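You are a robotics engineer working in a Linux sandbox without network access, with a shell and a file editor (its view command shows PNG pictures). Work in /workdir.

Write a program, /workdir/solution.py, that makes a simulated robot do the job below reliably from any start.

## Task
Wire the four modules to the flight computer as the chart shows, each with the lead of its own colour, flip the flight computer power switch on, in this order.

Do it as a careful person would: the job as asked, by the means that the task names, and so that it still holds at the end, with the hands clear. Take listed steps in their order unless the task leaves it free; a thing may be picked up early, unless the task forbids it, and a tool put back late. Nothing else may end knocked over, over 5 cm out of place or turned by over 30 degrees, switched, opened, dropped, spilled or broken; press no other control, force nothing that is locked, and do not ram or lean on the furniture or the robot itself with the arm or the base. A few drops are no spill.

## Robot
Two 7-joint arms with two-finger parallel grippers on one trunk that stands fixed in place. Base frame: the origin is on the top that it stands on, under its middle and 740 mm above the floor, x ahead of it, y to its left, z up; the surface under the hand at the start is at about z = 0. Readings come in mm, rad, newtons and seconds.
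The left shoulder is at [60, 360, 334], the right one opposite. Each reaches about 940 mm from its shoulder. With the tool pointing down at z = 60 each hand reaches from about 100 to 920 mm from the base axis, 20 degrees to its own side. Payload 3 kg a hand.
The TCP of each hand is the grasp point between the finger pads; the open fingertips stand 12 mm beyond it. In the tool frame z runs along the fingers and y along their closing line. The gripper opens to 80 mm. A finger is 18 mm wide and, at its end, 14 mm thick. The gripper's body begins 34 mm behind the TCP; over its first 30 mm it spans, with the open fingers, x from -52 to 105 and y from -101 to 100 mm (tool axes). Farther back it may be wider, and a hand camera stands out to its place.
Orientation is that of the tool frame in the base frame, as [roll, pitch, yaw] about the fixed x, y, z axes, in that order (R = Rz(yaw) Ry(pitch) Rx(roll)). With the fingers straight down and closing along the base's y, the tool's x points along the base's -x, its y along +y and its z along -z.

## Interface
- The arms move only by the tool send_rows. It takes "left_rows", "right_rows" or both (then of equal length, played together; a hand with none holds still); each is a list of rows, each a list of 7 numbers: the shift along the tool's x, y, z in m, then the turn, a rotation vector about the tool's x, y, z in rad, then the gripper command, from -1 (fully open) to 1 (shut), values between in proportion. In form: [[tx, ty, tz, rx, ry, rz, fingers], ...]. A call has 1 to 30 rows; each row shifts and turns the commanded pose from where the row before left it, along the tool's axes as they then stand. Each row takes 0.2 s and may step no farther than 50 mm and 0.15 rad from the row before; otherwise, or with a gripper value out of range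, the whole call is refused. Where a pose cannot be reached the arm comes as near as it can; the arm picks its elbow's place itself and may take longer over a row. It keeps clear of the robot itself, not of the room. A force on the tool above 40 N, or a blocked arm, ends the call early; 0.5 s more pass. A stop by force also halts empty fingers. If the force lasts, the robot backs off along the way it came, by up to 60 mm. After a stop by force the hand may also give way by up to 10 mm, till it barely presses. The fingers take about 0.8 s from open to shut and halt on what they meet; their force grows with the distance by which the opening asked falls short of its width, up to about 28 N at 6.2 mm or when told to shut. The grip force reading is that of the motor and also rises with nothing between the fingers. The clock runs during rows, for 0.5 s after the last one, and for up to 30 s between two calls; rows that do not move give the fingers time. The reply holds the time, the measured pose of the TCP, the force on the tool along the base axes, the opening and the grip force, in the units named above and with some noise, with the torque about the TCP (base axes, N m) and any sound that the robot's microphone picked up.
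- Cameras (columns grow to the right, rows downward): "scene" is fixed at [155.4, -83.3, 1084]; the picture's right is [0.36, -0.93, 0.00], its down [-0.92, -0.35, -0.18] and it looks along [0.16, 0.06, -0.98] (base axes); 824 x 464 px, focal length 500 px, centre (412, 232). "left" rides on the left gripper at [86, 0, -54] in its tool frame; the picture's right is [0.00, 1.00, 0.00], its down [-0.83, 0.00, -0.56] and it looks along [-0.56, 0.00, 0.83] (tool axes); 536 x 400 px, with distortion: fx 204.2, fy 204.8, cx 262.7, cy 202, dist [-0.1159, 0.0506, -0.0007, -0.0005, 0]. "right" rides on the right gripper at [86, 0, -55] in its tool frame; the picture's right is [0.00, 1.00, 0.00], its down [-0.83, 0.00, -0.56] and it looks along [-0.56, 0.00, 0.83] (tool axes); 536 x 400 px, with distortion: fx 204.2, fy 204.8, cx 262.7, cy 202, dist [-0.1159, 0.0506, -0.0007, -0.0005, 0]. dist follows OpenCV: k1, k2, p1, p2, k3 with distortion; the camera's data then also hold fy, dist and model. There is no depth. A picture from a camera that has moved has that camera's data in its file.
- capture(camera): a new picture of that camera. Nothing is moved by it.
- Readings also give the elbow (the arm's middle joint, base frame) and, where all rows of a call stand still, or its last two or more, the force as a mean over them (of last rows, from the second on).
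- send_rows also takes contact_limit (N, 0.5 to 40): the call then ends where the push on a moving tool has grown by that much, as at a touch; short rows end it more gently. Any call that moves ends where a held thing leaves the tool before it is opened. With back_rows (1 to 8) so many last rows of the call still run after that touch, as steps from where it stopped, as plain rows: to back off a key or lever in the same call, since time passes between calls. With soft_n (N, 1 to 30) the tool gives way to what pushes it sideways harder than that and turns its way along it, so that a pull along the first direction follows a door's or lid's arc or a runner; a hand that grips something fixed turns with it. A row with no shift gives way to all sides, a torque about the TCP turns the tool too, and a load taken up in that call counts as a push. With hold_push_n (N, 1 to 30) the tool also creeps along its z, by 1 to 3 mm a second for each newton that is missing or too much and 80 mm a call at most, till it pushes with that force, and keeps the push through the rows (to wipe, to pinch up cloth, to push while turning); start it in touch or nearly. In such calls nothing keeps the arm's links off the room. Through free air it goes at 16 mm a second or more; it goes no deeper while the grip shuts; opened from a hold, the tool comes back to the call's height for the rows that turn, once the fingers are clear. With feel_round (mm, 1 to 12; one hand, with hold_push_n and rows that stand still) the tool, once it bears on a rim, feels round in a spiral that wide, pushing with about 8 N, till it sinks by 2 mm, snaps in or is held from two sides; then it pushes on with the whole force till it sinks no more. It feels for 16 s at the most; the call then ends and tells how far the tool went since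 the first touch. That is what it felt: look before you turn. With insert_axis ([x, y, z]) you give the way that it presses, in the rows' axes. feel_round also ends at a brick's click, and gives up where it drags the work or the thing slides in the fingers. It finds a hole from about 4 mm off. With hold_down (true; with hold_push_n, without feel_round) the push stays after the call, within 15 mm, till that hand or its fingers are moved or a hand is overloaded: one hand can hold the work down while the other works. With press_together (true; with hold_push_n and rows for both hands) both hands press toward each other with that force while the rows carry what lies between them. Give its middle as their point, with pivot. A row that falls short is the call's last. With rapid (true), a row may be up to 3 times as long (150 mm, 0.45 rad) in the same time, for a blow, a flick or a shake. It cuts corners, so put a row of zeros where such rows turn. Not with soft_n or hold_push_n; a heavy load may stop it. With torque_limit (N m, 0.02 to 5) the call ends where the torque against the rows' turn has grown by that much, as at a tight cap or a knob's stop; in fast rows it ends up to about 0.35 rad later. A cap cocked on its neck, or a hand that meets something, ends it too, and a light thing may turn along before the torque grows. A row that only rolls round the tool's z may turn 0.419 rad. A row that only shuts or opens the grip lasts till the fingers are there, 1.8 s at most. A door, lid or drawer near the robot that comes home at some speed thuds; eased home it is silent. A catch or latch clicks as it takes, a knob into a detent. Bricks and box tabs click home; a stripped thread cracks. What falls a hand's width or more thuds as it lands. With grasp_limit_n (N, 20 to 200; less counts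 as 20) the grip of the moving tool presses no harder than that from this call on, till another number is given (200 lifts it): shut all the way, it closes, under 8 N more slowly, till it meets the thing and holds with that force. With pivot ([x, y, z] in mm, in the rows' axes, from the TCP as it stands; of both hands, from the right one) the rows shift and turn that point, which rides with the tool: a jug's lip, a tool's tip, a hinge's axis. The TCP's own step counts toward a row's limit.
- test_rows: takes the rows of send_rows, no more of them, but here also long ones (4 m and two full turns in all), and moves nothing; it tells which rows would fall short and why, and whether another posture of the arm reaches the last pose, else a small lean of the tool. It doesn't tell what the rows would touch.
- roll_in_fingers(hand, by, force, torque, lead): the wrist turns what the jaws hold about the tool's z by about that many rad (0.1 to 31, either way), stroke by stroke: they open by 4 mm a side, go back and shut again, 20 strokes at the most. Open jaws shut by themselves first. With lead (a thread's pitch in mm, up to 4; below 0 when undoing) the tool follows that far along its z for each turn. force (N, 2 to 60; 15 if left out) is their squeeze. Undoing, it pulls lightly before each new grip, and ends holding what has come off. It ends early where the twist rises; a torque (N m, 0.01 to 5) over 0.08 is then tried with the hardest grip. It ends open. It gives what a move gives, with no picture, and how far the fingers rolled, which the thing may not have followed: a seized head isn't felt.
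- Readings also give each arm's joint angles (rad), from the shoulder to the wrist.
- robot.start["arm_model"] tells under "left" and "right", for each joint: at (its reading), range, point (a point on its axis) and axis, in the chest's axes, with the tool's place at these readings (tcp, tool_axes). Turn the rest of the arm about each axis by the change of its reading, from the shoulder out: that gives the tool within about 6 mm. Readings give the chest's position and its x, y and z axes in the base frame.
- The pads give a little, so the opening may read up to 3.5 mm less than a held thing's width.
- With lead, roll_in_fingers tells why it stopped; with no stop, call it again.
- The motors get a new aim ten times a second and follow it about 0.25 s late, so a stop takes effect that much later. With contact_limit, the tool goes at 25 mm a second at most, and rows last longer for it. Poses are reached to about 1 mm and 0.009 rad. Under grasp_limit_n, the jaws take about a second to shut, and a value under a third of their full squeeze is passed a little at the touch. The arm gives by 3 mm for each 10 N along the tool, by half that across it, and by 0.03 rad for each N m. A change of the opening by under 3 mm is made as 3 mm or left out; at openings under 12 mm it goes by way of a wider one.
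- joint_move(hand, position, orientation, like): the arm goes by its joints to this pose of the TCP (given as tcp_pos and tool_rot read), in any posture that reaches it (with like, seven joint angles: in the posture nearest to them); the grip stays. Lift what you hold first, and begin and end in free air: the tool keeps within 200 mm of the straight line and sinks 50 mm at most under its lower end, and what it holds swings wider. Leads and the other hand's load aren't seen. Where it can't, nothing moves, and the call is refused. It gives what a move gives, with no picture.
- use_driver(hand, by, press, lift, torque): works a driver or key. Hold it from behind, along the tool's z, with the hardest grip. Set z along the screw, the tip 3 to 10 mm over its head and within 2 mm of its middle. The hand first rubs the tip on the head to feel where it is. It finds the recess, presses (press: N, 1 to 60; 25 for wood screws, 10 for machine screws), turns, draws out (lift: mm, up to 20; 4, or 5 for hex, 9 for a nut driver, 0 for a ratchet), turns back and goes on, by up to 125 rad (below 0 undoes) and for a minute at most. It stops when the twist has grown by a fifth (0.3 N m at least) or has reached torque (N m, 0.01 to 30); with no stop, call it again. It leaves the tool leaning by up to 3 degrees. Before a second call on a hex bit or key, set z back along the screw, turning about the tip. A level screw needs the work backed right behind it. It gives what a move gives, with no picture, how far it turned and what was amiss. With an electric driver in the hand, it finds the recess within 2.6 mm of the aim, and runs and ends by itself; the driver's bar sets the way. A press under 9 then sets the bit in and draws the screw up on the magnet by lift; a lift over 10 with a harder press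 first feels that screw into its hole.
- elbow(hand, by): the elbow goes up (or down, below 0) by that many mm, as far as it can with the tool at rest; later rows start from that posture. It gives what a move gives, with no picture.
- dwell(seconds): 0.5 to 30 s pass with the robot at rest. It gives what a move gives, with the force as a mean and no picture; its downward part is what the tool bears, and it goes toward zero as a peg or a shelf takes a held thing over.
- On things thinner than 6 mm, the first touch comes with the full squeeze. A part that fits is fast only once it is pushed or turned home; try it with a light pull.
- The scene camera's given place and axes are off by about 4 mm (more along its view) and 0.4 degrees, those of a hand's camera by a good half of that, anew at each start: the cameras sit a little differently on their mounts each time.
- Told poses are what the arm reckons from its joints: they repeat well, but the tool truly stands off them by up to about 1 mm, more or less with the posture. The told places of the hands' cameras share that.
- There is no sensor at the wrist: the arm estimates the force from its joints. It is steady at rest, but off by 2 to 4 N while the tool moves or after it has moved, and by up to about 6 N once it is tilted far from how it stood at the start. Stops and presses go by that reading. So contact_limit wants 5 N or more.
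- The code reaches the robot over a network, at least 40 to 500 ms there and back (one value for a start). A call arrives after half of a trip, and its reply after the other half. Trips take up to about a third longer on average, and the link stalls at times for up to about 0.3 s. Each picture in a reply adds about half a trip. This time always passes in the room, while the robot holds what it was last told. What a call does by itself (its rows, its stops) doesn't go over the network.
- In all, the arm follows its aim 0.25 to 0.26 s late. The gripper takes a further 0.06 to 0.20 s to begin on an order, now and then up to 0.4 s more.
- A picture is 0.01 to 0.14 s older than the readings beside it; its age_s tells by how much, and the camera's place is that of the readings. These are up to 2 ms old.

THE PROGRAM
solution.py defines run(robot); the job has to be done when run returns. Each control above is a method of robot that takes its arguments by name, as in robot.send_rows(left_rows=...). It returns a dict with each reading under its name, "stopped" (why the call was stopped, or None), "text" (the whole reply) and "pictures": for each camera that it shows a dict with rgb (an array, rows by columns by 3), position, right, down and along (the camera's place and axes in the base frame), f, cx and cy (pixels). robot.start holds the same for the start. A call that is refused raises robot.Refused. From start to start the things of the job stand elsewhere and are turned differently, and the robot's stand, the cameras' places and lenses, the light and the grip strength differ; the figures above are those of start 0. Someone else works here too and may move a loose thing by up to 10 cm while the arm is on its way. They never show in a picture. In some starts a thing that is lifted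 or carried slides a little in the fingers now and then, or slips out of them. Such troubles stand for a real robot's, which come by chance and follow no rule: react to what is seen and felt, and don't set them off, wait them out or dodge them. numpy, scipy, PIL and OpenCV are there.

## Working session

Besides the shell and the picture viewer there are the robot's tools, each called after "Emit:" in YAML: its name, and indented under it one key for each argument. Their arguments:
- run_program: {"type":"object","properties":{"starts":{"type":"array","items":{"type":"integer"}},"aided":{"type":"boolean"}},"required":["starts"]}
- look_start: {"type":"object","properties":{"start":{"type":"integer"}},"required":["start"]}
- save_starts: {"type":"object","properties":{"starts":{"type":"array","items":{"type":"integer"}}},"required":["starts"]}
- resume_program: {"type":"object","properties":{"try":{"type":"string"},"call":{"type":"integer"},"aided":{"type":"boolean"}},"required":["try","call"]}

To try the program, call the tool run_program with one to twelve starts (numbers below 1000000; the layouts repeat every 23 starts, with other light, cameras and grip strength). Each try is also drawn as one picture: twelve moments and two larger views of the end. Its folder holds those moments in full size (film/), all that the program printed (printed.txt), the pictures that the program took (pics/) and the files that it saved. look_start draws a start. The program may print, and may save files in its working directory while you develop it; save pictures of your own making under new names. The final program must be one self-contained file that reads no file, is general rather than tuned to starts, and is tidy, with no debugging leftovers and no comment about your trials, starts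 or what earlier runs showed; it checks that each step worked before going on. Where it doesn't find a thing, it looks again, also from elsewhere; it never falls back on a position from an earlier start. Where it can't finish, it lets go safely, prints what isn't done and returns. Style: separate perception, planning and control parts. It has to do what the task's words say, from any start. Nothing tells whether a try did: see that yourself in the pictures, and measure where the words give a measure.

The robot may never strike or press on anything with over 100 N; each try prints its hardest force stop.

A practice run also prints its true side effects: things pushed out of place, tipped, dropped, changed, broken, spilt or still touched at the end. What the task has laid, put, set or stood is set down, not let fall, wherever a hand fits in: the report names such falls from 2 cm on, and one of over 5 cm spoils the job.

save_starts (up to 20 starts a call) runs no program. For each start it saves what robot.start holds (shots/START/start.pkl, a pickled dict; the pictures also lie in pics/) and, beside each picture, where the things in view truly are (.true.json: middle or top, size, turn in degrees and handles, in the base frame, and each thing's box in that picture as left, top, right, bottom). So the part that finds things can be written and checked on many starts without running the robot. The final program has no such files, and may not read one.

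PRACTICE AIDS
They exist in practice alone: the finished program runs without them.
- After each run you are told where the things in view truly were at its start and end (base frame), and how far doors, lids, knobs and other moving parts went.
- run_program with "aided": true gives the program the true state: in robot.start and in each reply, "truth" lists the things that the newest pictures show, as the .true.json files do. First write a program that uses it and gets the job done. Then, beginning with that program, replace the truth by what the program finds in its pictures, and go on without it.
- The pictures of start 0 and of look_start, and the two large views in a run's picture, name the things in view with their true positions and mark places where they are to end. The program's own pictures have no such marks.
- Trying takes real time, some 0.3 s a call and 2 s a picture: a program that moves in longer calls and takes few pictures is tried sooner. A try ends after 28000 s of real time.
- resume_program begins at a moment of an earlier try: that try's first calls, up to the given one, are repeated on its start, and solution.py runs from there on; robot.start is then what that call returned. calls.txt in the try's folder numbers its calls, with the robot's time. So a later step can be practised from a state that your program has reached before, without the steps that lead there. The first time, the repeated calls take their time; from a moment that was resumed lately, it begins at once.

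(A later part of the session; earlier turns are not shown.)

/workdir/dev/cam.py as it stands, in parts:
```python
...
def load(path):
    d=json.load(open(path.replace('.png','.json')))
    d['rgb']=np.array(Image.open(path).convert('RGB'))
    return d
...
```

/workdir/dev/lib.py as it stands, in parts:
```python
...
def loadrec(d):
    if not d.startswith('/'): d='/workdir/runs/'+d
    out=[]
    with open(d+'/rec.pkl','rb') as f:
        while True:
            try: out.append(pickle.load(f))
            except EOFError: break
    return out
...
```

```bash
cd /workdir && cat > dev/L.sh <<'E'
#!/bin/sh
# compact log
sed -e 's/stopped in row \([0-9]*\) (\([a-z]*\) hand): the force on the tool changed.*/CONTACT r\1 \2/' -e 's/np.float64(\([-0-9]*\.[0-9]\)[0-9]*)/\1/g' -e 's/array(//g' /workdir/runs/$1/log.txt | cut -c1-${2:-170}
E
chmod +x dev/L.sh; for s in 0 2 3 5; do echo == $s; dev/L.sh 017_start$s | grep -E "held|push|home|label" | head -60 | awk '{printf "%s | ", $0; if ($2=="push"||$2=="home") print ""}' | cut -c1-200; done; cat dev/lib.py dev/pics.py
```

```text
== 0
#59 held [-0.46 -0.    1.64] [ 0.   -4.09 -0.01] 1.0 19.1 | #59 label None | #64 push the red module 8.9  [-8.9 -1.1  0. ] | 
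#67 held [-0.44 -0.    2.2 ] [ 0.01 -4.99 -0.02] 1.0 19.1 | #67 label None | #72 push the red module 8.8  [-8.8 -0.4  0. ] | 
#75 held [-0.38 -0.    1.74] [ 0.01 -4.14 -0.01] 1.0 19.1 | #75 label None | #80 push the red module 8.4  [-8.4 -0.8  0.3] | 
#106 held [-0.37  0.    1.08] [-0.02 -2.93  0.05] 1.0 19.1 | #106 label None | #111 push the red module 8.1  [-8.1 -0.1 -0.4] | 
#114 held [-0.53  0.    1.8 ] [-0.01 -4.44  0.03] 0.91 19.1 | #114 label None | #118 push the red module 8.3  [-8.3  0.3  0.4] | 
#121 held [ 1.54 -0.    2.11] [ 0.03 -1.4  -0.04] 0.73 19.1 | #121 label None | #124 push the red module 6.1  [-6.1 -0.3  0.7] | 
#146 held [1.55 0.   2.62] [-0.01 -2.46  0.01] 0.73 19.1 | #146 label None | #151 push the red module 5.5  [-5.5  0.3  0.6] | 
#154 held [ 2.09 -0.    2.83] [ 0.   -1.85 -0.  ] 0.67 19.1 | #154 label None | #159 push the red module 5.3  [-5.3 -0.5 -0.3] | 
#162 held [-0.58 -0.    2.41] [ 0.02 -5.53 -0.03] 1.0 19.1 | #162 label None | #167 push the red module 7.8  [-7.8  0.  -0.4] | 
#192 held [1.96 0.   2.67] [-0.   -1.75  0.  ] 0.67 19.1 | #192 label None | #197 push the red module 5.2  [-5.2  0.1 -0.1] | 
#200 held [1.79 0.   2.39] [-0.   -1.57  0.  ] 0.67 19.1 | #200 label None | #204 push the red module 5.0  [-5.   0.6  1. ] | 
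#207 held [2.   0.   2.73] [-0.   -1.79  0.  ] 0.73 19.1 | #207 label None | #212 push the red module 4.9  [-4.9  0.6 -0.4] | 
#234 held [0.4  0.   2.56] [-0.01 -4.28  0.01] 0.67 19.1 | #234 label None | #239 push the red module 7.0  [-7.   0.4 -0.4] | 
#242 held [-0.92  0.    1.98] [-0.   -5.34  0.01] 1.0 19.1 | #242 label None | #247 push the red module 8.3  [-8.3 -0.1  0.1] | 
#250 held [-0.69  0.    2.47] [-0.01 -5.79  0.01] 0.92 19.1 | #250 label None | #253 push the red module 8.2  [-8.2  0.2 -0.4] | 
#276 held [ 1.31 -0.    2.43] [ 0.02 -2.58 -0.02] 0.67 19.1 | #276 label None | #281 push the red module 5.9  [-5.9  0.9 -0.4] | 
#284 held [1.94 0.   2.62] [-0.   -1.72  0.  ] 0.67 19.1 | #284 label None | #289 push the red module 5.8  [-5.8 -0.1  0.6] | 
#292 held [ 2.2 -0.   3. ] [ 0.   -1.97 -0.  ] 0.67 19.1 | #292 label None | #297 push the red module 5.4  [-5.4 -0.  -0.4] | 
#320 held [-1.07  0.    2.1 ] [-0.01 -5.71  0.01] 1.0 19.1 | #320 label None | #325 push the red module 8.6  [-8.6  0.   0.1] | 
#328 held [-0.74  0.    1.84] [-0.01 -4.84  0.03] 1.0 19.1 | #328 label None | #331 push the red module 8.2  [-8.2 -0.5  0.1] | 
== 2
#59 held [-0.46 -0.    2.31] [ 0.01 -5.29 -0.01] 0.75 18.9 | #59 label None | #64 push the red module 6.8  [-6.8  0.3  0.4] | 
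#67 held [ 2.1  -0.    2.91] [ 0.   -1.92 -0.  ] 0.67 18.9 | #67 label None | #72 push the red module 4.3  [-4.3  0.1  0. ] | 
#75 held [1.86 0.   2.55] [-0.   -1.68  0.  ] 0.67 18.9 | #75 label None | #80 push the red module 4.6  [-4.6 -0.5  0.1] | 
#105 held [1.39 0.   2.26] [-0.02 -2.01  0.04] 0.67 18.9 | #105 label None | #110 push the red module 5.5  [-5.5  0.3 -0.6] | 
#113 held [1.39 0.   2.18] [-0.01 -1.86  0.02] 0.73 18.9 | #113 label None | #118 push the red module 5.4  [-5.4  0.5 -0.1] | 
#121 held [ 2.02 -0.    2.81] [ 0.   -1.85 -0.  ] 0.73 18.9 | #121 label None | #126 push the red module 4.7  [-4.7  0.6 -0.1] | 
#150 held [0.15 0.   1.58] [-0.01 -3.01  0.02] 0.9 18.9 | #150 label None | #155 push the red module 6.3  [-6.3  0.9  0.4] | 
#158 held [-0.4  -0.    1.34] [ 0.05 -3.52 -0.1 ] 1.0 18.9 | #158 label None | #163 push the red module 6.8  [-6.8  0.3 -0.1] | 
#166 held [-0.77 -0.    1.97] [ 0.02 -5.17 -0.04] 1.0 18.9 | #166 label None | #170 push the red module 7.2  [-7.2  1.  -0.2] | 
#195 held [-0.57 -0.    1.45] [ 0.01 -4.02 -0.04] 1.0 18.9 | #195 label None | #199 push the red module 7.4  [-7.4  0.3 -0. ] | 
#202 held [-0.67 -0.    1.46] [ 0.03 -4.2  -0.05] 1.0 18.9 | #202 label None | #207 push the red module 7.4  [-7.4  0.6 -0.1] | 
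#210 held [-0.56 -0.    1.25] [ 0.04 -3.64 -0.08] 1.0 18.9 | #210 label None | #212 push the red module 7.4  [-7.4 -0.5  0.1] | 
#234 held [1.77 0.   2.42] [-0.   -1.59  0.  ] 0.67 18.9 | #234 label None | #239 push the red module 4.8  [-4.8  0.5 -0.1] | 
#242 held [ 1.04 -0.    2.57] [ 0.01 -3.29 -0.01] 0.67 18.9 | #242 label None | #247 push the red module 5.2  [-5.2  0.3 -0.5] | 
#250 held [2.05 0.   2.86] [-0.   -1.89  0.  ] 0.67 18.9 | #250 label None | #255 push the red module 4.3  [-4.3  0.4 -0.4] | 
#279 held [-0.45 -0.    1.91] [ 0.03 -4.61 -0.06] 1.0 18.9 | #279 label None | #284 push the red module 7.3  [-7.3 -0.5 -0.4] | 
#287 held [-0.51  0.    2.38] [-0.01 -5.49  0.02] 0.83 18.9 | #287 label None | #292 push the red module 7.2  [-7.2 -0.7 -0.1] | 
#295 held [-0.52  0.    2.08] [ 0.   -4.99 -0.01] 0.83 18.9 | #295 label None | #298 push the red module 7.1  [-7.1 -0.1  1.2] | 
#323 held [1.26 0.   1.72] [-0.01 -1.14  0.01] 0.67 18.9 | #323 label None | #328 push the red module 5.3  [-5.3 -0.   0.3] | 
#331 held [1.62 0.   2.25] [-0.   -1.49  0.  ] 0.73 18.9 | #331 label None | #336 push the red module 4.9  [-4.9  0.3  0.3] | 
== 3
#98 held [0.17 0.   0.85] [-0.04 -1.42  0.05] 1.0 19.1 | #98 label None | #103 push the red module -0.0 heard: snap [0.  0.1 0.8] | 
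#107 home the red module [2.69 0.52 0.14] 0.28 | 
#125 held [-0.49 -0.   -0.19] [ 0.03 -0.37 -0.06] 1.0 19.3 | #125 label [0.   0.72 0.51] | #130 push port E -1.9 heard: snap [1.9 0.7 0.3] | 
#134 home port E [1.65 0.16 0.21] 0.5 | 
#153 held [0. 0. 0.] [0. 0. 0.] 0.0 19.3 | #175 held [-0.12 -0.    0.19] [ 0.05 -0.61 -0.11] 0.5 19.3 | #175 label None | #180 push the blue module -1.5 heard: snap [1.5 0.6 0.7] | 
#184 home the blue module [4.25 0.53 0.14] 0.33 | 
#221 held [0.73 0.   0.34] [-0.    0.04  0.01] 0.55 19.3 | #221 label None | #226 push port C -1.9 heard: snap [ 1.9 -0.1  0.9] | 
#230 home port C [ 1.67 -0.49  0.18] 0.65 | 
#251 held [0. 0. 0.] [0. 0. 0.] 0.0 19.3 | #273 held [0. 0. 0.] [0. 0. 0.] 0.0 19.3 | #296 held [0. 0. 0.] [0. 0. 0.] 0.0 19.3 | #318 held [0. 0. 0.] [0. 0. 0.] 0.0 19.3 | #339 held [0. 0. 0.] [0. 0. 
#497 held [ 1.25 -0.    2.09] [ 0.04 -1.43 -0.03] 0.67 18.9 | #497 label None | #502 push the yellow module 6.9  [-6.9  1.5  2.2] | 
#505 held [ 1.6  -0.    2.69] [ 0.02 -1.83 -0.02] 0.67 18.9 | #505 label None | #510 push the yellow module 6.6  [-6.6  0.1 -1.7] | 
#553 held [ 0.09 -0.12  0.41] [-0.01 -1.07  0.15] 1.0 19.3 | #553 label None | #558 push the yellow module -0.0 heard: snap [0.  0.9 0.6] | 
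#562 home the yellow module [-0.41 -0.33  0.06] 0.24 | 
#616 pushed [ 44.89 -70.11  81.8 ] heard: snapheard: click | 
== 5
#57 held [-0.38 -0.    1.74] [ 0.01 -4.1  -0.02] 0.92 19.2 | #57 label None | #62 push the red module 8.4  [-8.4 -0.3 -0.5] | 
#65 held [-0.22  0.    2.39] [-0.02 -4.91  0.05] 0.91 19.2 | #65 label None | #70 push the red module 7.8  [-7.8  0.5  0.1] | 
#73 held [-0.54 -0.    1.9 ] [ 0.02 -4.6  -0.04] 1.0 19.2 | #73 label None | #78 push the red module 8.1  [-8.1 -0.1  0.2] | 
#105 held [-0.96  0.    1.63] [-0.01 -4.8   0.02] 1.0 19.2 | #105 label None | #110 push the red module 8.2  [-8.2 -0.  -0.3] | 
#113 held [-0.45  0.    1.28] [-0.01 -3.41  0.02] 1.0 19.2 | #113 label None | #118 push the red module -0.6 heard: snap [0.6 0.4 0.8] | 
#122 home the red module [ 3.35 -0.02  0.14] 0.37 | 
#162 held [ 1.45 -0.    1.  ] [ 0.07 -0.12 -0.13] 1.0 19.2 | #162 label None | #167 push port E -2.0 heard: snap [ 2.  -0.2  0.2] | 
#171 home port E [ 1.5  -0.31  0.18] 0.48 | 
#194 held [0. 0. 0.] [0. 0. 0.] 0.0 19.2 | #218 held [0. 0. 0.] [0. 0. 0.] 0.0 19.2 | #239 held [0. 0. 0.] [0. 0. 0.] 0.0 19.2 | #262 held [0. 0. 0.] [0. 0. 0.] 0.0 19.2 | #283 held [0. 0. 0.] [0. 0. 
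#674 held [-0.12 -0.    1.84] [ 0.04 -3.95 -0.05] 1.0 18.9 | #674 label None | #679 push the yellow module 4.9  [-4.9  0.3  0.1] | 
#682 held [-0.03 -0.    2.33] [ 0.01 -4.66 -0.01] 1.0 18.9 | #682 label None | #687 push the yellow module 4.8  [-4.8 -0.1  0.8] | 
#713 held [-0.46  0.    2.01] [-0.02 -4.7   0.05] 1.0 19.2 | #713 label None | #715 push the yellow module 7.7  [-7.7  0.2  0. ] | 
#718 held [-0.75  0.    1.7 ] [-0.02 -4.62  0.05] 1.0 19.2 | #718 label None | #723 push the yellow module 7.7  [-7.7 -0.6 -0.5] | 
#726 held [-0.65  0.    1.77] [-0.02 -4.57  0.04] 1.0 19.2 | #726 label None | #731 push the yellow module 8.1  [-8.1 -0.7  0.1] | 
#756 held [-0.86  0.    2.28] [-0.01 -5.69  0.02] 0.92 19.2 | #756 label None | #761 push the yellow module 7.8  [-7.8 -0.6 -0.4] | 
#764 held [-0.62  0.    1.87] [-0.02 -4.68  0.04] 1.0 19.2 | 
import sys,pickle,glob,numpy as np,cv2
from PIL import Image
np.set_printoptions(precision=2,suppress=True,linewidth=170)
VERB=[False]
def note(*a):
    if VERB[0]: print('   ',*a)
for f in sorted(glob.glob('/workdir/src/[a-w]_*.py')): exec(compile(open(f).read(),f,'exec'))
def save(im,f='/workdir/v/a.png'): Image.fromarray(np.clip(im,0,255).astype(np.uint8)).save(f)
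def mapimg(T,leads={},s=1):
    im=np.where(T.source[...,None]>=0,200+10*(T.source[...,None]%4),90)*np.ones(3)
    C={'red':(230,0,0),'yellow':(220,170,0),'green':(0,150,0),'blue':(0,60,230)}
    for c,m in T.masks.items(): im[m]=C[c]
    im=np.ascontiguousarray(im.astype(np.uint8))
    for c,l in leads.items():
        if l is None: continue
        cv2.polylines(im,[T.cells(l.cable).round().astype(np.int32)],False,(0,0,0),1)
        for p in l.plugs:
            if p:
                cv2.polylines(im,[T.cells(p.pose(np.array([[-14,-10,0],[-14,10,0],[14,10,0],[26,0,0],[14,-10,0]]))).round().astype(np.int32)],True,(255,0,255) if p.on_side else (0,0,0),1)
    return im[::-1,::-1]
def grid(ims,cols):
    h=max(i.shape[0] for i in ims);w=max(i.shape[1] for i in ims)
    W=np.zeros((h*((len(ims)+cols-1)//cols),w*cols,3),np.uint8)
    for k,i in enumerate(ims): W[k//cols*h:k//cols*h+i.shape[0],k%cols*w:k%cols*w+i.shape[1]]=i
    return W
def loadrec(d):
    if not d.startswith('/'): d='/workdir/runs/'+d
    out=[]
    with open(d+'/rec.pkl','rb') as f:
        while True:
            try: out.append(pickle.load(f))
            except EOFError: break
    return out
def unpack(r):
    r=dict(r)
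    if r.get('pictures'): r['pictures']={c:{**p,'rgb':cv2.imdecode(p['rgb'],1)} for c,p in r['pictures'].items()}
    return r
def views_of(rec):
    """call number -> (side, View, truth)"""
    last=rec[0][2]; out={}
    for n,(name,kw,r) in enumerate(rec):
        if 'left_tcp_pos' in r: last=r
        if name=='capture' and kw['camera']!='scene':
            s=kw['camera']; out[n]=(s,r,last)
    return out
def mkview(item,cal=None):
    s,r,last=item
    v=View(unpack(r)['pictures'][s],Frame(last[s+'_tcp_pos'],Rotation.from_euler('xyz',last[s+'_tool_rot']).as_matrix()),last[s+'_grip_width'])
    v.side=s; v.truth=r.get('truth')
    return v.adjust(*cal[s][:2]) if cal else v
class Stop(BaseException): pass
class Replay:
    class Refused(Exception): pass
    def __init__(s,d,upto=10**9): s.rec=loadrec(d); s.n=0; s.start=s.rec[0][2]; s.upto=upto
    def __getattr__(s,name):
        def call(**kw):
            s.n+=1
            if s.n>=len(s.rec) or s.n>s.upto or s.rec[s.n][0]!=name: raise Stop((s.n,name))
            if 'refused' in s.rec[s.n][2]: raise s.Refused()
            return unpack(s.rec[s.n][2])
        return call
def lab(im,t):
    im=np.ascontiguousarray(np.clip(im,0,255).astype(np.uint8)); cv2.putText(im,str(t),(3,12),0,0.45,(255,0,255)); return im
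exec(open('/workdir/dev/lib.py').read())
import argparse
a=argparse.ArgumentParser(); a.add_argument('items',nargs='+'); a.add_argument('-c',type=int,default=3); a.add_argument('-s',type=float,default=1); a.add_argument('--crop'); a.add_argument('-g',type=float,default=1)
a=a.parse_args(); ims=[]
for it in a.items:
    d,ns=it.split(':'); W=views_of(loadrec(d))
    sel=[]
    for t in ns.split(','):
        if '-' in t: lo,hi=map(int,t.split('-')); sel+=[n for n in W if lo<=n<=hi]
        else: sel.append(max(n for n in W if n<=int(t)))
    for n in sel:
        im=unpack(W[n][1])['pictures'][W[n][0]]['rgb']
        if a.crop: l,t,r,b=map(int,a.crop.split(',')); im=im[t:b,l:r]
        im=cv2.resize(im[::-1,::-1],None,fx=a.s,fy=a.s,interpolation=cv2.INTER_CUBIC if a.s>1 else cv2.INTER_AREA)
        ims.append(lab(255*(im/255.)**a.g,f'{d[4:]} #{n} {W[n][0]}'))
save(grid(ims,a.c))
```

```bash
cd /workdir && python3 dev/pics.py 017_start0:50,59,67,121 -c 2 -s 1.5
```

```text
(no output)
```

View /workdir/v/a.png

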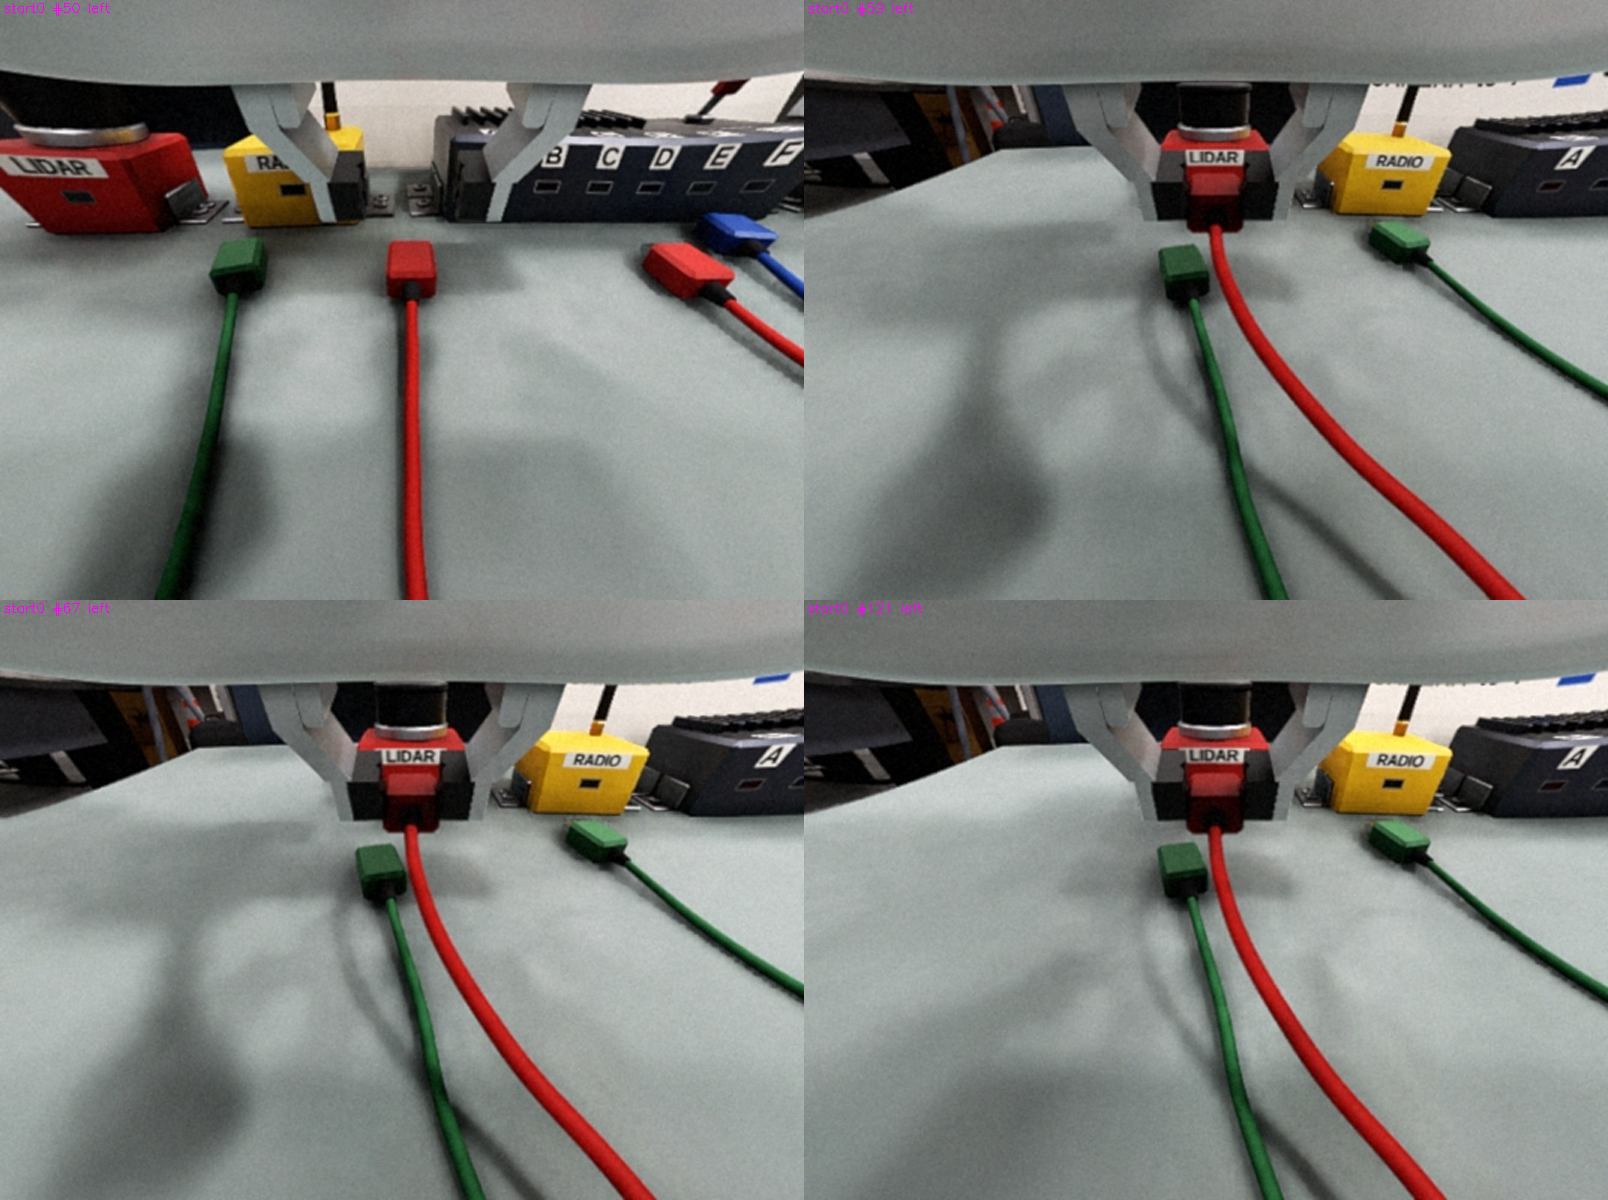

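```bash
cd /workdir && python3 dev/pics.py 017_start3:125,153,175,221,251,497,553 017_start5:162,194,674 -c 5 -s 3 --crop 210,190,316,320
```

```text
(no output)
```

View /workdir/v/a.png

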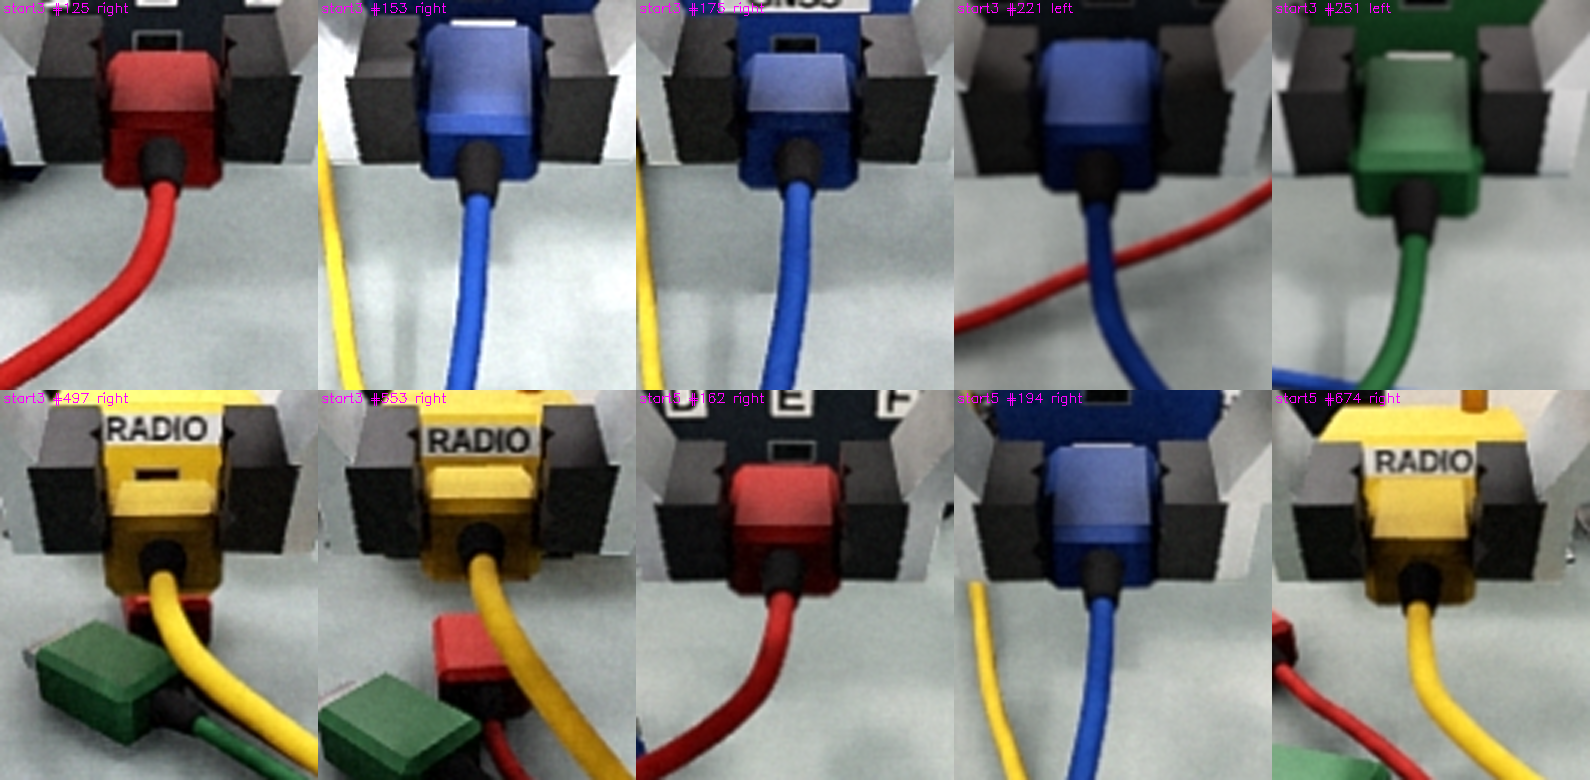

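```bash
cd /workdir && dev/L.sh 017_start3 130 | grep -vE "plugs|label" | sed -n 8,75p
```

```text
#35 calibrated right [ 0.34 -2.47  1.17] [-0.02  0.37  0.04] [453.82  -0.78  -0.6 ] -0.01
#37 module green [   0.   -189.79   39.04]
#37 module blue [   0.   -309.91   39.27]
#45 next red the red module ([246.57,  15.2 ,   6.96]), 29.6, False)
#46   . test_rows None None left hand would fall short: row 7 (row 7: the arm would meet the robot's body; short by 123.0 mm and 0
#47 take right 8.0 0.3 seat
#51 pick [248.51  16.85   6.51] [ 0.2   2.53 29.79] 1.0 False
#55   . send_rows 74.6 None right hand out of reach, approached as far as the arm can: row 8 (row 8: joint 2, 7 at its end (1 is a
#55 SETBACK the right arm was stopped on its way
#56   . send_rows 77.4 CONTACT r7 right
#67 next red the red module ([249.74,  16.71,   6.95]), 6.5, False)
#68 drag left [210.74   9.8   12.6 ] 12.69 [185.    40.42  34.  ] 13.36
#72   . send_rows 105.9 CONTACT r8 left
#72 pinch [210.6   9.3  12.3]
#87 next red the red module ([229.53,  37.53,   7.14]), -85.1, False)
#88 take left 8.0 0.3 seat
#92 pick [229.31  32.97   6.8 ] [-0.37 -0.26  4.56] 0.93 False
#98 held [0.17 0.   0.85] [-0.04 -1.42  0.05] 1.0 19.1
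#103   . send_rows 164.7 CONTACT r12 left
#103 push the red module -0.0 heard: snap [0.  0.1 0.8]
#107 home the red module [2.69 0.52 0.14] 0.28
#114 next red port E ([307.05, -57.67,   7.02]), -72.1, False)
#115 take right 8.0 0.15 seat
#119 pick [307.74 -60.6    6.74] [  0.13   1.7  -72.99] 1.0 False
#125 held [-0.49 -0.   -0.19] [ 0.03 -0.37 -0.06] 1.0 19.3
#130   . send_rows 209.9 CONTACT r12 right
#130 push port E -1.9 heard: snap [1.9 0.7 0.3]
#134 home port E [1.65 0.16 0.21] 0.5
#140 next blue the blue module ([ 381.46, -121.07,    6.92]), -21.5, False)
#141 take right 8.0 0.0 seat
#145 pick [ 381.35 -121.1     6.46] [ -0.04   2.53 -21.64] 0.97 False
#153 held [0. 0. 0.] [0. 0. 0.] 0.0 19.3
#155   . send_rows 251.2 CONTACT r6 right
#163 next blue the blue module ([ 386.9 , -324.2 ,    6.93]), -37.9, False)
#164 take right 8.0 0.15 seat
#168 pick [ 387.73 -324.86    6.12] [  0.05   1.58 -37.06] 0.98 False
#175 held [-0.12 -0.    0.19] [ 0.05 -0.61 -0.11] 0.5 19.3
#180   . send_rows 288.7 CONTACT r12 right
#180 push the blue module -1.5 heard: snap [1.5 0.6 0.7]
#184 home the blue module [4.25 0.53 0.14] 0.33
#190 next blue port C ([414.85,   3.34,   6.99]), 55.3, False)
#191 drag right [360.76 -39.38  12.6 ] 36.69 [260.81 -36.43  34.  ] 30.27
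#195   . send_rows 310.9 CONTACT r8 right
#195 pinch [362.9 -41.9  12.5]
#207 next blue port C ([299.76, -13.5 ,   6.91]), 76.1, False)
#208 take left 8.0 0.0 seat
#212 pick [300.7  -11.83   6.25] [ 0.17  3.35 75.78] 0.99 False
#221 held [0.73 0.   0.34] [-0.    0.04  0.01] 0.55 19.3
#226   . send_rows 365.6 None heard: snap
#226 push port C -1.9 heard: snap [ 1.9 -0.1  0.9]
#230 home port C [ 1.67 -0.49  0.18] 0.65
#237 next green the green module ([362.29, 195.66,   6.98]), -34.9, False)
#238 take left 8.0 0.0 seat
#242 pick [368.63 191.76   6.79] [  0.31   0.11 -34.72] 0.62 False
#249   . send_rows 411.7 None heard: pop
#251 held [0. 0. 0.] [0. 0. 0.] 0.0 19.3
#253   . send_rows 417.1 CONTACT r6 left
#261 next green the green module ([ 379.87, -190.24,    6.98]), -28.5, False)
#262 take right 8.0 0.0 seat
#266 pick [ 381.61 -191.16    6.41] [ -0.    -0.35 -28.06] 0.78 False
#273 held [0. 0. 0.] [0. 0. 0.] 0.0 19.3
#275   . send_rows 449.9 CONTACT r6 right
#283 next green the green module ([ 384.12, -190.41,    6.98]), -27.7, False)
#284 take right 8.0 0.0 seat
#288 pick [ 385.82 -191.7     6.44] [  0.15  -0.18 -26.88] 0.78 False
#296 held [0. 0. 0.] [0. 0. 0.] 0.0 19.3
#298   . send_rows 481.9 CONTACT r6 right
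#306 next green the green module ([ 382.86, -189.38,    6.98]), -26.4, False)
```

```bash
cd /workdir && for s in 0 2 3 5; do echo == $s; dev/L.sh 017_start$s 330 | grep -E "SETBACK|REFUSED|heard|out of reach|40 N|blocked|switch|pushed|thud|exceed|joint_move" | grep -v "push " | cut -c1-300 | head -24; done
```

```text
== 0
#719 SETBACK the left arm was stopped on its way
#1149   . send_rows 1878.0 None heard: snap
#1163 switch [ 41.42 -69.7   74.52]
#1166 pushed [ 27.45 -69.96  81.51] heard: snap
#1173 switch [ 41.63 -69.77  74.98]
== 2
#743 SETBACK the left arm was stopped on its way
#768 SETBACK the yellow plug cannot be reached
#812   . send_rows 1169.8 None left hand out of reach, approached as far as the arm can: row 2 (row 2: the arm would meet the robot's body; short by 10.0 mm and 0.0 rad)
#813   . send_rows 1170.6 None left hand out of reach, approached as far as the arm can: row 1 (row 1: the arm would meet the robot's body; short by 45.0 mm and 0.035 rad)
#814   . send_rows 1171.4 None left hand out of reach, approached as far as the arm can: row 1 (row 1: the arm would meet the robot's body; short by 45.0 mm and 0.035 rad)
#827 SETBACK the plug does not lie free
#848   . send_rows 1228.8 None left hand out of reach, approached as far as the arm can: row 3 (row 3: joint 3, 4 at its end (1 is at the shoulder); short by 19.0 mm and 0.0 rad)
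#849   . send_rows 1229.6 None left hand out of reach, approached as far as the arm can: row 1 (row 1: joint 3, 4 at its end (1 is at the shoulder); short by 28.0 mm and 0.0 rad)
#850   . send_rows 1230.4 None left hand out of reach, approached as far as the arm can: row 1 (row 1: joint 3, 4 at its end (1 is at the shoulder); short by 41.0 mm and 0.0 rad)
#851   . send_rows 1231.2 None left hand out of reach, approached as far as the arm can: row 1 (row 1: joint 3, 4 at its end (1 is at the shoulder); short by 41.0 mm and 0.0 rad)
#943   . send_rows 1374.9 None left hand out of reach, approached as far as the arm can: row 2 (row 2: the arm would meet the robot's body; short by 10.0 mm and 0.0 rad)
#944   . send_rows 1375.7 None left hand out of reach, approached as far as the arm can: row 1 (row 1: the arm would meet the robot's body; short by 45.0 mm and 0.035 rad)
#945   . send_rows 1376.5 None left hand out of reach, approached as far as the arm can: row 1 (row 1: the arm would meet the robot's body; short by 45.0 mm and 0.035 rad)
#946   . joint_move 1377.8 stopped (left hand): the arm was blocked (arm near the robot's body); the commanded pose is now the measured one stops so far: 1 stopped (left hand): the arm was blocked (arm near the robot's body); the commanded pose is now the measured one
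== 3
#55   . send_rows 74.6 None right hand out of reach, approached as far as the arm can: row 8 (row 8: joint 2, 7 at its end (1 is at the shoulder); short by 2.0 mm and 0.07 rad)
#55 SETBACK the right arm was stopped on its way
#226   . send_rows 365.6 None heard: snap
#249   . send_rows 411.7 None heard: pop
#527   . send_rows 837.6 stopped in row 8 (left hand): the force on the tool passed its limit at 40 N (the readings are from after the stop); the commanded pose is now the measured one stops so far: 1, the hardest at 40 N stopped in row 8 (left hand): the force on the tool passed its limit at 40 N (
#528   . send_rows 838.4 None stops so far: 1, the hardest at 40 N
#529   . send_rows 839.6 None stops so far: 1, the hardest at 40 N
#530   . send_rows 843.7 None stops so far: 1, the hardest at 40 N
#531   . send_rows 845.3 None stops so far: 1, the hardest at 40 N
#532   . send_rows 846.5 None stops so far: 1, the hardest at 40 N
#533   . send_rows 847.9 None left hand out of reach, approached as far as the arm can: row 3 (row 3: joint 4 at its end (1 is at the shoulder); short by 14.0 mm and 0.0 rad) stops so far: 1, the hardest at 40 N
#534   . send_rows 848.8 None left hand out of reach, approached as far as the arm can: row 1 (row 1: joint 4 at its end (1 is at the shoulder); short by 22.0 mm and 0.0 rad) stops so far: 1, the hardest at 40 N
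#535   . send_rows 849.6 None left hand out of reach, approached as far as the arm can: row 1 (row 1: joint 4 at its end (1 is at the shoulder); short by 42.0 mm and 0.052 rad) stops so far: 1, the hardest at 40 N
#536   . send_rows 850.5 None left hand out of reach, approached as far as the arm can: row 1 (row 1: joint 4 at its end (1 is at the shoulder); short by 42.0 mm and 0.052 rad) stops so far: 1, the hardest at 40 N
#537   . joint_move 855.0 None stops so far: 1, the hardest at 40 N
#538   . send_rows 857.4 None stops so far: 1, the hardest at 40 N
#541   . send_rows 860.5 None stops so far: 1, the hardest at 40 N
#544   . send_rows 866.1 None stops so far: 1, the hardest at 40 N
#546   . send_rows 868.3 None stops so far: 1, the hardest at 40 N
#548   . send_rows 870.0 None stops so far: 1, the hardest at 40 N
#549   . send_rows 871.3 None stops so far: 1, the hardest at 40 N
#550   . send_rows 872.5 None stops so far: 1, the hardest at 40 N
#551   . send_rows 880.0 None stops so far: 1, the hardest at 40 N
#552   . send_rows 880.8 None stops so far: 1, the hardest at 40 N
== 5
#85   . send_rows 149.6 None left hand out of reach, approached as far as the arm can: row 2 (row 2: joint 6, 7 at its end (1 is at the shoulder); short by 31.0 mm and 0.035 rad)
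#86   . send_rows 150.6 None left hand out of reach, approached as far as the arm can: row 1 (row 1: joint 6, 7 at its end (1 is at the shoulder); short by 35.0 mm and 0.052 rad)
#167   . send_rows 294.4 None heard: snap
#418 SETBACK the right arm was stopped on its way
#435   . send_rows 731.5 None heard: pop
#438   . send_rows 736.1 None heard: pop
#1043 switch [ 41.49 -70.17  74.34]
#1046 pushed [ 44.91 -71.13  81.04] heard: click
#1053 switch [ 59.51 -69.98  73.53]
```

```bash
cd /workdir && cat > dev/tr.py <<'E'
exec(open('/workdir/dev/lib.py').read())
d,rg=sys.argv[1].split(':'); lo,hi=map(int,rg.split('-')); rec=loadrec(d)
for n in range(lo,hi+1):
    name,kw,r=rec[n]
    if name in('capture','test_rows'): print(n,name,kw.get('camera',''), r['text'][:150] if name=='test_rows' and 'short' in r['text'] else ''); continue
    if 'refused' in r: print(n,name,'REFUSED'); continue
    for s in ('left','right'):
        if s+'_rows' in kw or kw.get('hand')==s:
            if len(sys.argv)>2 and s!=sys.argv[2]: continue
            R=Rotation.from_euler('xyz',r[s+'_tool_rot']).as_matrix()@np.diag([-1.,1,-1]); y,l,ro=Rotation.from_matrix(R).as_euler('ZYX')
            print(n,name[:5],s[0],len(kw.get(s+'_rows',[])),r['time_s'],np.round(r[s+'_tcp_pos'],1),'yl %.2f %.2f'%(y,-l),'F',np.round(r[s+'_ft_force']).astype(int),'w',r[s+'_grip_width'],'q',np.round(r[s+'_joint angles'],1),'STOP' if r['stopped'] else '', 'OOR' if 'out of reach' in r['text'] else '',' '.join(l for l in r['text'].split('\n') if l.startswith('heard')))
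E
python3 dev/tr.py 017_start3:508-537; dev/L.sh 017_start3 | grep -E "^#5[12]"; python3 dev/tr.py 017_start2:938-946;  python3 dev/tr.py 017_start0:1163-1167; python3 dev/tr.py 017_start5:1043-1047
```

```text
508 send_ r 1 800.4 [413.1 188.9  34.8] yl 0.00 0.27 F [0 2 8] w 18.9 q [-1.4 -1.   2.4  1.8  0.8  0.5  0.6]   
509 send_ r 1 801.2 [413.  189.   34.7] yl 0.00 0.27 F [0 1 9] w 18.9 q [-1.4 -1.   2.4  1.8  0.8  0.5  0.6]   
510 send_ r 12 803.9 [420.7 188.9  31.9] yl 0.00 0.26 F [-1  1  4] w 18.9 q [-1.4 -1.   2.4  1.8  0.8  0.5  0.6] STOP  
511 send_ r 3 805.1 [407.6 188.   31.9] yl -0.01 0.28 F [ 0 -1  0] w 18.9 q [-1.3 -1.   2.4  1.8  0.8  0.5  0.7]   
512 send_ r 6 809.9 [327.5 237.1  55.4] yl 0.01 0.30 F [-1  0  0] w 18.9 q [-1.2 -0.9  2.4  1.8  0.6  0.6  0.9]   
513 send_ r 6 812.4 [328.4 237.7  23.4] yl 0.00 0.30 F [-2  0  2] w 18.9 q [-1.3 -0.9  2.5  1.8  0.5  0.5  1. ] STOP  
514 send_ r 1 813.4 [327.4 237.5  24.1] yl 0.00 0.30 F [-3  1  4] w 30.8 q [-1.3 -0.9  2.5  1.8  0.5  0.5  1. ]   
515 send_ r 2 814.4 [326.9 236.6  73.4] yl 0.00 0.30 F [-3  0 -1] w 31.0 q [-1.2 -0.9  2.4  1.9  0.5  0.6  1. ]   
516 send_ r 4 815.9 [400.  237.4 161.3] yl 0.01 0.30 F [-2 -1  1] w 31.0 q [-1.3 -0.8  2.3  1.8  0.4  0.7  0.9]   
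517 send_ l 19 820.6 [340.7 559.7 299.9] yl 0.00 -0.00 F [-1  1  0] w 79.9 q [ 0.1 -0.8 -0.7  2.7 -0.5  1.1 -0.2]   
517 send_ r 19 820.6 [ 334.9 -560.3  298.4] yl -0.01 0.00 F [ 0 -3 -1] w 31.0 q [-0.6 -0.6 -0.1  2.8 -0.   1.  -0.6]   
518 send_ r 1 821.6 [ 340.8 -560.2  300.7] yl 0.00 0.00 F [-1 -4 -1] w 31.0 q [-0.5 -0.6 -0.1  2.7 -0.1  1.  -0.6]   
519 send_ l 9 824.1 [398.9 199.8 228.8] yl 0.00 -0.15 F [-1  1  0] w 79.9 q [ 0.6 -0.3 -0.2  2.7 -0.   0.9  0.4]   
519 send_ r 9 824.1 [ 399.  -200.   229.6] yl -0.00 -0.15 F [ 0  0 -3] w 79.6 q [-0.1 -0.3  0.6  2.6  0.3  1.   0.2]   
520 capture left 
521 capture right 
522 send_ l 9 827.3 [340.2 560.4 298. ] yl -0.00 -0.00 F [-1  1 -1] w 79.9 q [ 0.1 -0.8 -0.7  2.7 -0.5  1.1 -0.2]   
522 send_ r 9 827.3 [ 339.9 -559.7  298.7] yl 0.00 -0.00 F [-3  1  0] w 79.6 q [-0.6 -0.6 -0.1  2.7 -0.   1.  -0.6]   
523 test_rows  
524 send_ l 12 833.0 [305.3 215.9  72.3] yl 1.05 0.01 F [0 1 1] w 18.4 q [-0.7 -0.8  1.7  2.9  1.5  0.8  0.6]   
525 capture left 
526 send_ l 1 835.2 [304.  213.6  37.3] yl 1.05 0.01 F [-2  2  0] w 18.4 q [-0.9 -0.8  1.9  2.9  1.7  0.7  0.5]   
527 send_ l 8 837.6 [303.2 214.   12.3] yl 1.04 -0.00 F [-4  2  1] w 18.2 q [-1.  -0.9  2.1  2.8  1.8  0.8  0.5] STOP  
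528 send_ l 1 838.4 [303.4 214.3  13.4] yl 1.04 -0.00 F [-2  2 -1] w 18.4 q [-1.  -0.9  2.1  2.8  1.8  0.8  0.5]   
529 send_ l 1 839.6 [303.4 214.3  13.3] yl 1.04 -0.00 F [-2  2 -1] w 3.1 q [-1.  -0.9  2.1  2.8  1.8  0.8  0.5]   
530 send_ l 7 843.7 [244.7 226.1  33.8] yl 0.56 -0.00 F [-1  0  0] w 3.1 q [-0.7 -0.7  2.   3.   1.8  0.7  0.1]   
531 send_ l 4 845.3 [244.6 226.   15.4] yl 0.55 -0.00 F [-2  0  0] w 3.1 q [-0.8 -0.8  2.1  3.   1.9  0.7  0. ]   
532 send_ l 1 846.5 [244.5 226.   15.4] yl 0.55 -0.00 F [-2  0  0] w 18.0 q [-0.8 -0.8  2.1  3.   1.9  0.7  0. ]   
533 send_ l 3 847.9 [245.3 225.5  52. ] yl 0.55 -0.00 F [-2  0  1] w 18.0 q [-0.8 -0.3  1.9  3.   1.6  0.3  0.1]  OOR 
534 send_ l 5 848.8 [245.8 225.1  52.8] yl 0.55 0.00 F [-3  0  1] w 18.0 q [-0.7 -0.4  1.9  3.   1.6  0.3  0.1]  OOR 
535 send_ l 10 849.6 [246.2 226.   52.7] yl 0.55 -0.00 F [-3  0  1] w 18.0 q [-0.7 -0.4  1.9  3.   1.6  0.3  0.1]  OOR 
535 send_ r 10 849.6 [ 340.2 -560.5  299.9] yl -0.00 -0.01 F [-3  2  0] w 79.6 q [-0.6 -0.6 -0.1  2.7 -0.   1.  -0.6]  OOR 
536 send_ l 10 850.5 [246.8 227.   52.6] yl 0.55 0.00 F [-3  0  1] w 18.0 q [-0.7 -0.4  1.9  3.   1.6  0.3  0.1]  OOR 
537 joint l 0 855.0 [339.8 560.5 300. ] yl 0.00 0.00 F [-2  2  0] w 18.0 q [-0.2 -0.7 -0.4  2.7 -0.3  1.  -0.4]   
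#51 pick [248.51  16.85   6.51] [ 0.2   2.53 29.79] 1.0 False
#510   . send_rows 803.9 CONTACT r10 right
#510 push the yellow module 6.6  [-6.6  0.1 -1.7]
#513   . send_rows 812.4 CONTACT r6 right
#521 plugs yellow [([344.0, 235.0, 7.0], 17, 0.64, False), ([383.0, -165.0, 7.0], -64, 0.82, False)]
#522 next yellow the yellow module ([343.94, 234.82,   7.11]), 17.1, False)
#523 drag left [303.68 213.54  12.6 ] 59.86 [245.02 226.17  34.  ] 16.5
#527   . send_rows 837.6 stopped in row 8 (left hand): the force on the tool passed its limit at 40 N (the readings are from after the stop); the commanded pose is now th
#527 pinch [303.2 214.   12.3]
#528   . send_rows 838.4 None stops so far: 1, the hardest at 40 N
#529   . send_rows 839.6 None stops so far: 1, the hardest at 40 N
938 send_ l 3 1365.6 [409.2 190.2  35.8] yl 0.00 0.24 F [ 0  2 -1] w 18.9 q [-2.2 -0.4  2.6  2.8 -0.3 -0.2  0.8]   
939 send_ l 5 1369.0 [351.3 213.7  55.4] yl 0.00 0.30 F [-2  2 -2] w 18.9 q [-1.8 -0.3  2.3  3.  -0.2 -0.4  0.8]   
940 send_ l 6 1371.7 [350.9 213.7  19.2] yl 0.00 0.30 F [-1  1  0] w 18.9 q [-1.9 -0.5  2.5  3.  -0.3 -0.5  0.9] STOP  
941 send_ l 1 1372.7 [350.9 213.7  19.1] yl 0.00 0.30 F [-1  1 -1] w 31.1 q [-1.9 -0.5  2.5  3.  -0.3 -0.5  0.9]   
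942 send_ l 2 1373.8 [350.7 214.1  68.6] yl 0.00 0.30 F [-2  2 -3] w 31.1 q [-1.5 -0.3  2.   3.  -0.5 -0.3  1. ]   
943 send_ l 4 1374.9 [362.9 214.3  95.3] yl 0.00 0.30 F [-2  1 -2] w 31.1 q [-1.2 -0.2  1.6  3.  -0.5 -0.2  1. ]  OOR 
944 send_ l 9 1375.7 [362.6 213.8  95.2] yl 0.00 0.30 F [-2  2 -2] w 31.1 q [-1.2 -0.2  1.6  3.  -0.5 -0.2  1. ]  OOR 
944 send_ r 9 1375.7 [ 340.  -559.8  300.2] yl 0.00 -0.00 F [ 0  1 -1] w 79.9 q [-0.5 -0.6 -0.1  2.7 -0.1  1.  -0.6]  OOR 
945 send_ l 9 1376.5 [362.6 213.8  95.2] yl 0.00 0.30 F [-2  2 -2] w 31.1 q [-1.2 -0.2  1.6  3.  -0.5 -0.2  1. ]  OOR 
946 joint l 0 1377.8 [369.9 221.5  98.9] yl -0.04 0.31 F [-1  2 -1] w 31.1 q [-1.1 -0.2  1.5  3.  -0.5 -0.2  0.9] STOP  
1163 capture right 
1164 send_ r 4 1905.9 [472.9 -70.  105. ] yl 0.00 -0.00 F [ 2 -2 -1] w 0.0 q [ 1.   0.3 -0.3  2.4  0.2  0.5  0.5]   
1165 send_ r 3 1907.6 [471.5 -69.5  81.4] yl -0.01 -0.00 F [ 2  0 -3] w 0.0 q [ 0.9  0.4 -0.3  2.4  0.2  0.4  0.4]   
1166 send_ r 11 1909.4 [481.8 -69.8  81.4] yl -0.00 -0.00 F [ 2  0 -2] w 0.0 q [ 0.9  0.4 -0.3  2.3  0.2  0.5  0.4] STOP  
1167 send_ r 3 1910.7 [471.5 -69.3 149.9] yl -0.00 0.00 F [ 0 -1 -2] w 0.0 q [ 1.   0.2 -0.4  2.4  0.1  0.6  0.5]   
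1043 capture right 
1044 send_ r 4 1785.3 [470.9 -69.2 105.4] yl 0.00 0.00 F [ 0  0 -2] w 0.0 q [-0.3  0.5  0.9  2.4 -0.7  0.6  1.1]   
1045 send_ r 4 1787.0 [472.2 -70.1  80.5] yl 0.00 0.00 F [ 0 -1  1] w 0.0 q [-0.3  0.5  0.8  2.3 -0.7  0.6  1.1]   
1046 send_ r 11 1790.2 [498.7 -70.9  80.6] yl 0.00 -0.00 F [-2  1 -1] w 0.0 q [-0.3  0.6  0.8  2.3 -0.7  0.6  1.1] STOP  heard: click
1047 send_ r 3 1791.8 [471.  -69.3 150.1] yl -0.01 0.00 F [ 0  2 -2] w 0.0 q [-0.4  0.3  1.   2.4 -0.5  0.6  1. ]   
```

```bash
cd /workdir && cat dev/kin.py; python3 - <<'E'
import pickle,numpy as np,json,glob
s=pickle.load(open('shots/0/start.pkl','rb'))
m=s['arm_model']['left']
print(m)
E
```

```text
import pickle,numpy as np
from scipy.spatial.transform import Rotation as Rot
from scipy.optimize import least_squares
st=pickle.load(open('/workdir/shots/3/start.pkl','rb'))
def tool(yaw=0.0, lean=0.0):
    return Rot.from_euler('z', yaw).as_matrix() @ Rot.from_euler('y', -lean).as_matrix() @ np.diag([-1.0, 1.0, -1.0])
def fk(side,q):
    m=st['arm_model'][side]; R=np.eye(3); t=np.array(st['chest position'],float); pts=[]
    for a,p,q0,qi in zip(m['axis'],m['point'],m['at'],q):
        a=np.array(a)/np.linalg.norm(a); p=np.array(p); pts.append(R@p+t)
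        Ri=Rot.from_rotvec(a*(qi-q0)).as_matrix(); t=t+R@(p-Ri@p); R=R@Ri
    return R@m['tcp']+t, R@np.array(m['tool_axes']).T, pts
def ik(side,p,R,q3=0.2,q0=None):
    def res(q):
        a,B,_=fk(side,q)
        return np.r_[(a-p)/200,Rot.from_matrix(B@R.T).as_rotvec(),0.01*(q[2]-q3),0.003*q[4]]
    rg=np.array(st['arm_model'][side]['range'])
    s=least_squares(res,q0 if q0 is not None else [0.3,0.3,q3,2.3,0,0.6,0.3],bounds=(rg[:,0],rg[:,1]))
    return s.x,np.abs(s.fun[:6]).max()
if __name__=='__main__':
    np.set_printoptions(precision=2,suppress=True,linewidth=150)
    for lean in (0,0.2,0.35):
        for x in (250,435):
            for y in (450,310,200,100,0,-100,-200,-300,-400,-450):
                q,e=ik('left',np.array([x,y,30.]),tool(0,lean)); print(lean,x,y,q,round(e,3))
{'at': [0.16406, -0.34435, 0.16738, 2.41239, 0.06423, 1.07006, 0.29095], 'range': [[-2.86234, 2.86234], [-1.72788, 1.72788], [-2.86234, 2.86234], [0.10472, 3.03687], [-2.86234, 2.86234], [-0.57596, 3.12414], [-3.64774, 2.07694]], 'point': [[60.0, 360.0, 0.0], [60.0, 360.0, 0.0], [-45.2, 377.4, 297.5], [28.1, 351.4, 324.9], [387.1, 238.3, 212.8], [387.1, 238.3, 212.8], [471.4, 213.1, 105.8]], 'axis': [[0.0, 0.0, -1.0], [0.1634, 0.9866, 0.0], [0.333, -0.0552, -0.9413], [0.3158, 0.9472, 0.0562], [-0.8403, 0.2516, 0.4801], [0.2869, 0.958, 0.0], [0.0, 0.0, 1.0]], 'slides': [False, False, False, False, False, False, False], 'tcp': [471.4, 213.1, 5.8], 'tool_axes': [[-1.0, 0.0001, 0.0], [0.0001, 1.0, 0.0], [0.0, 0.0, -1.0]]}
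```

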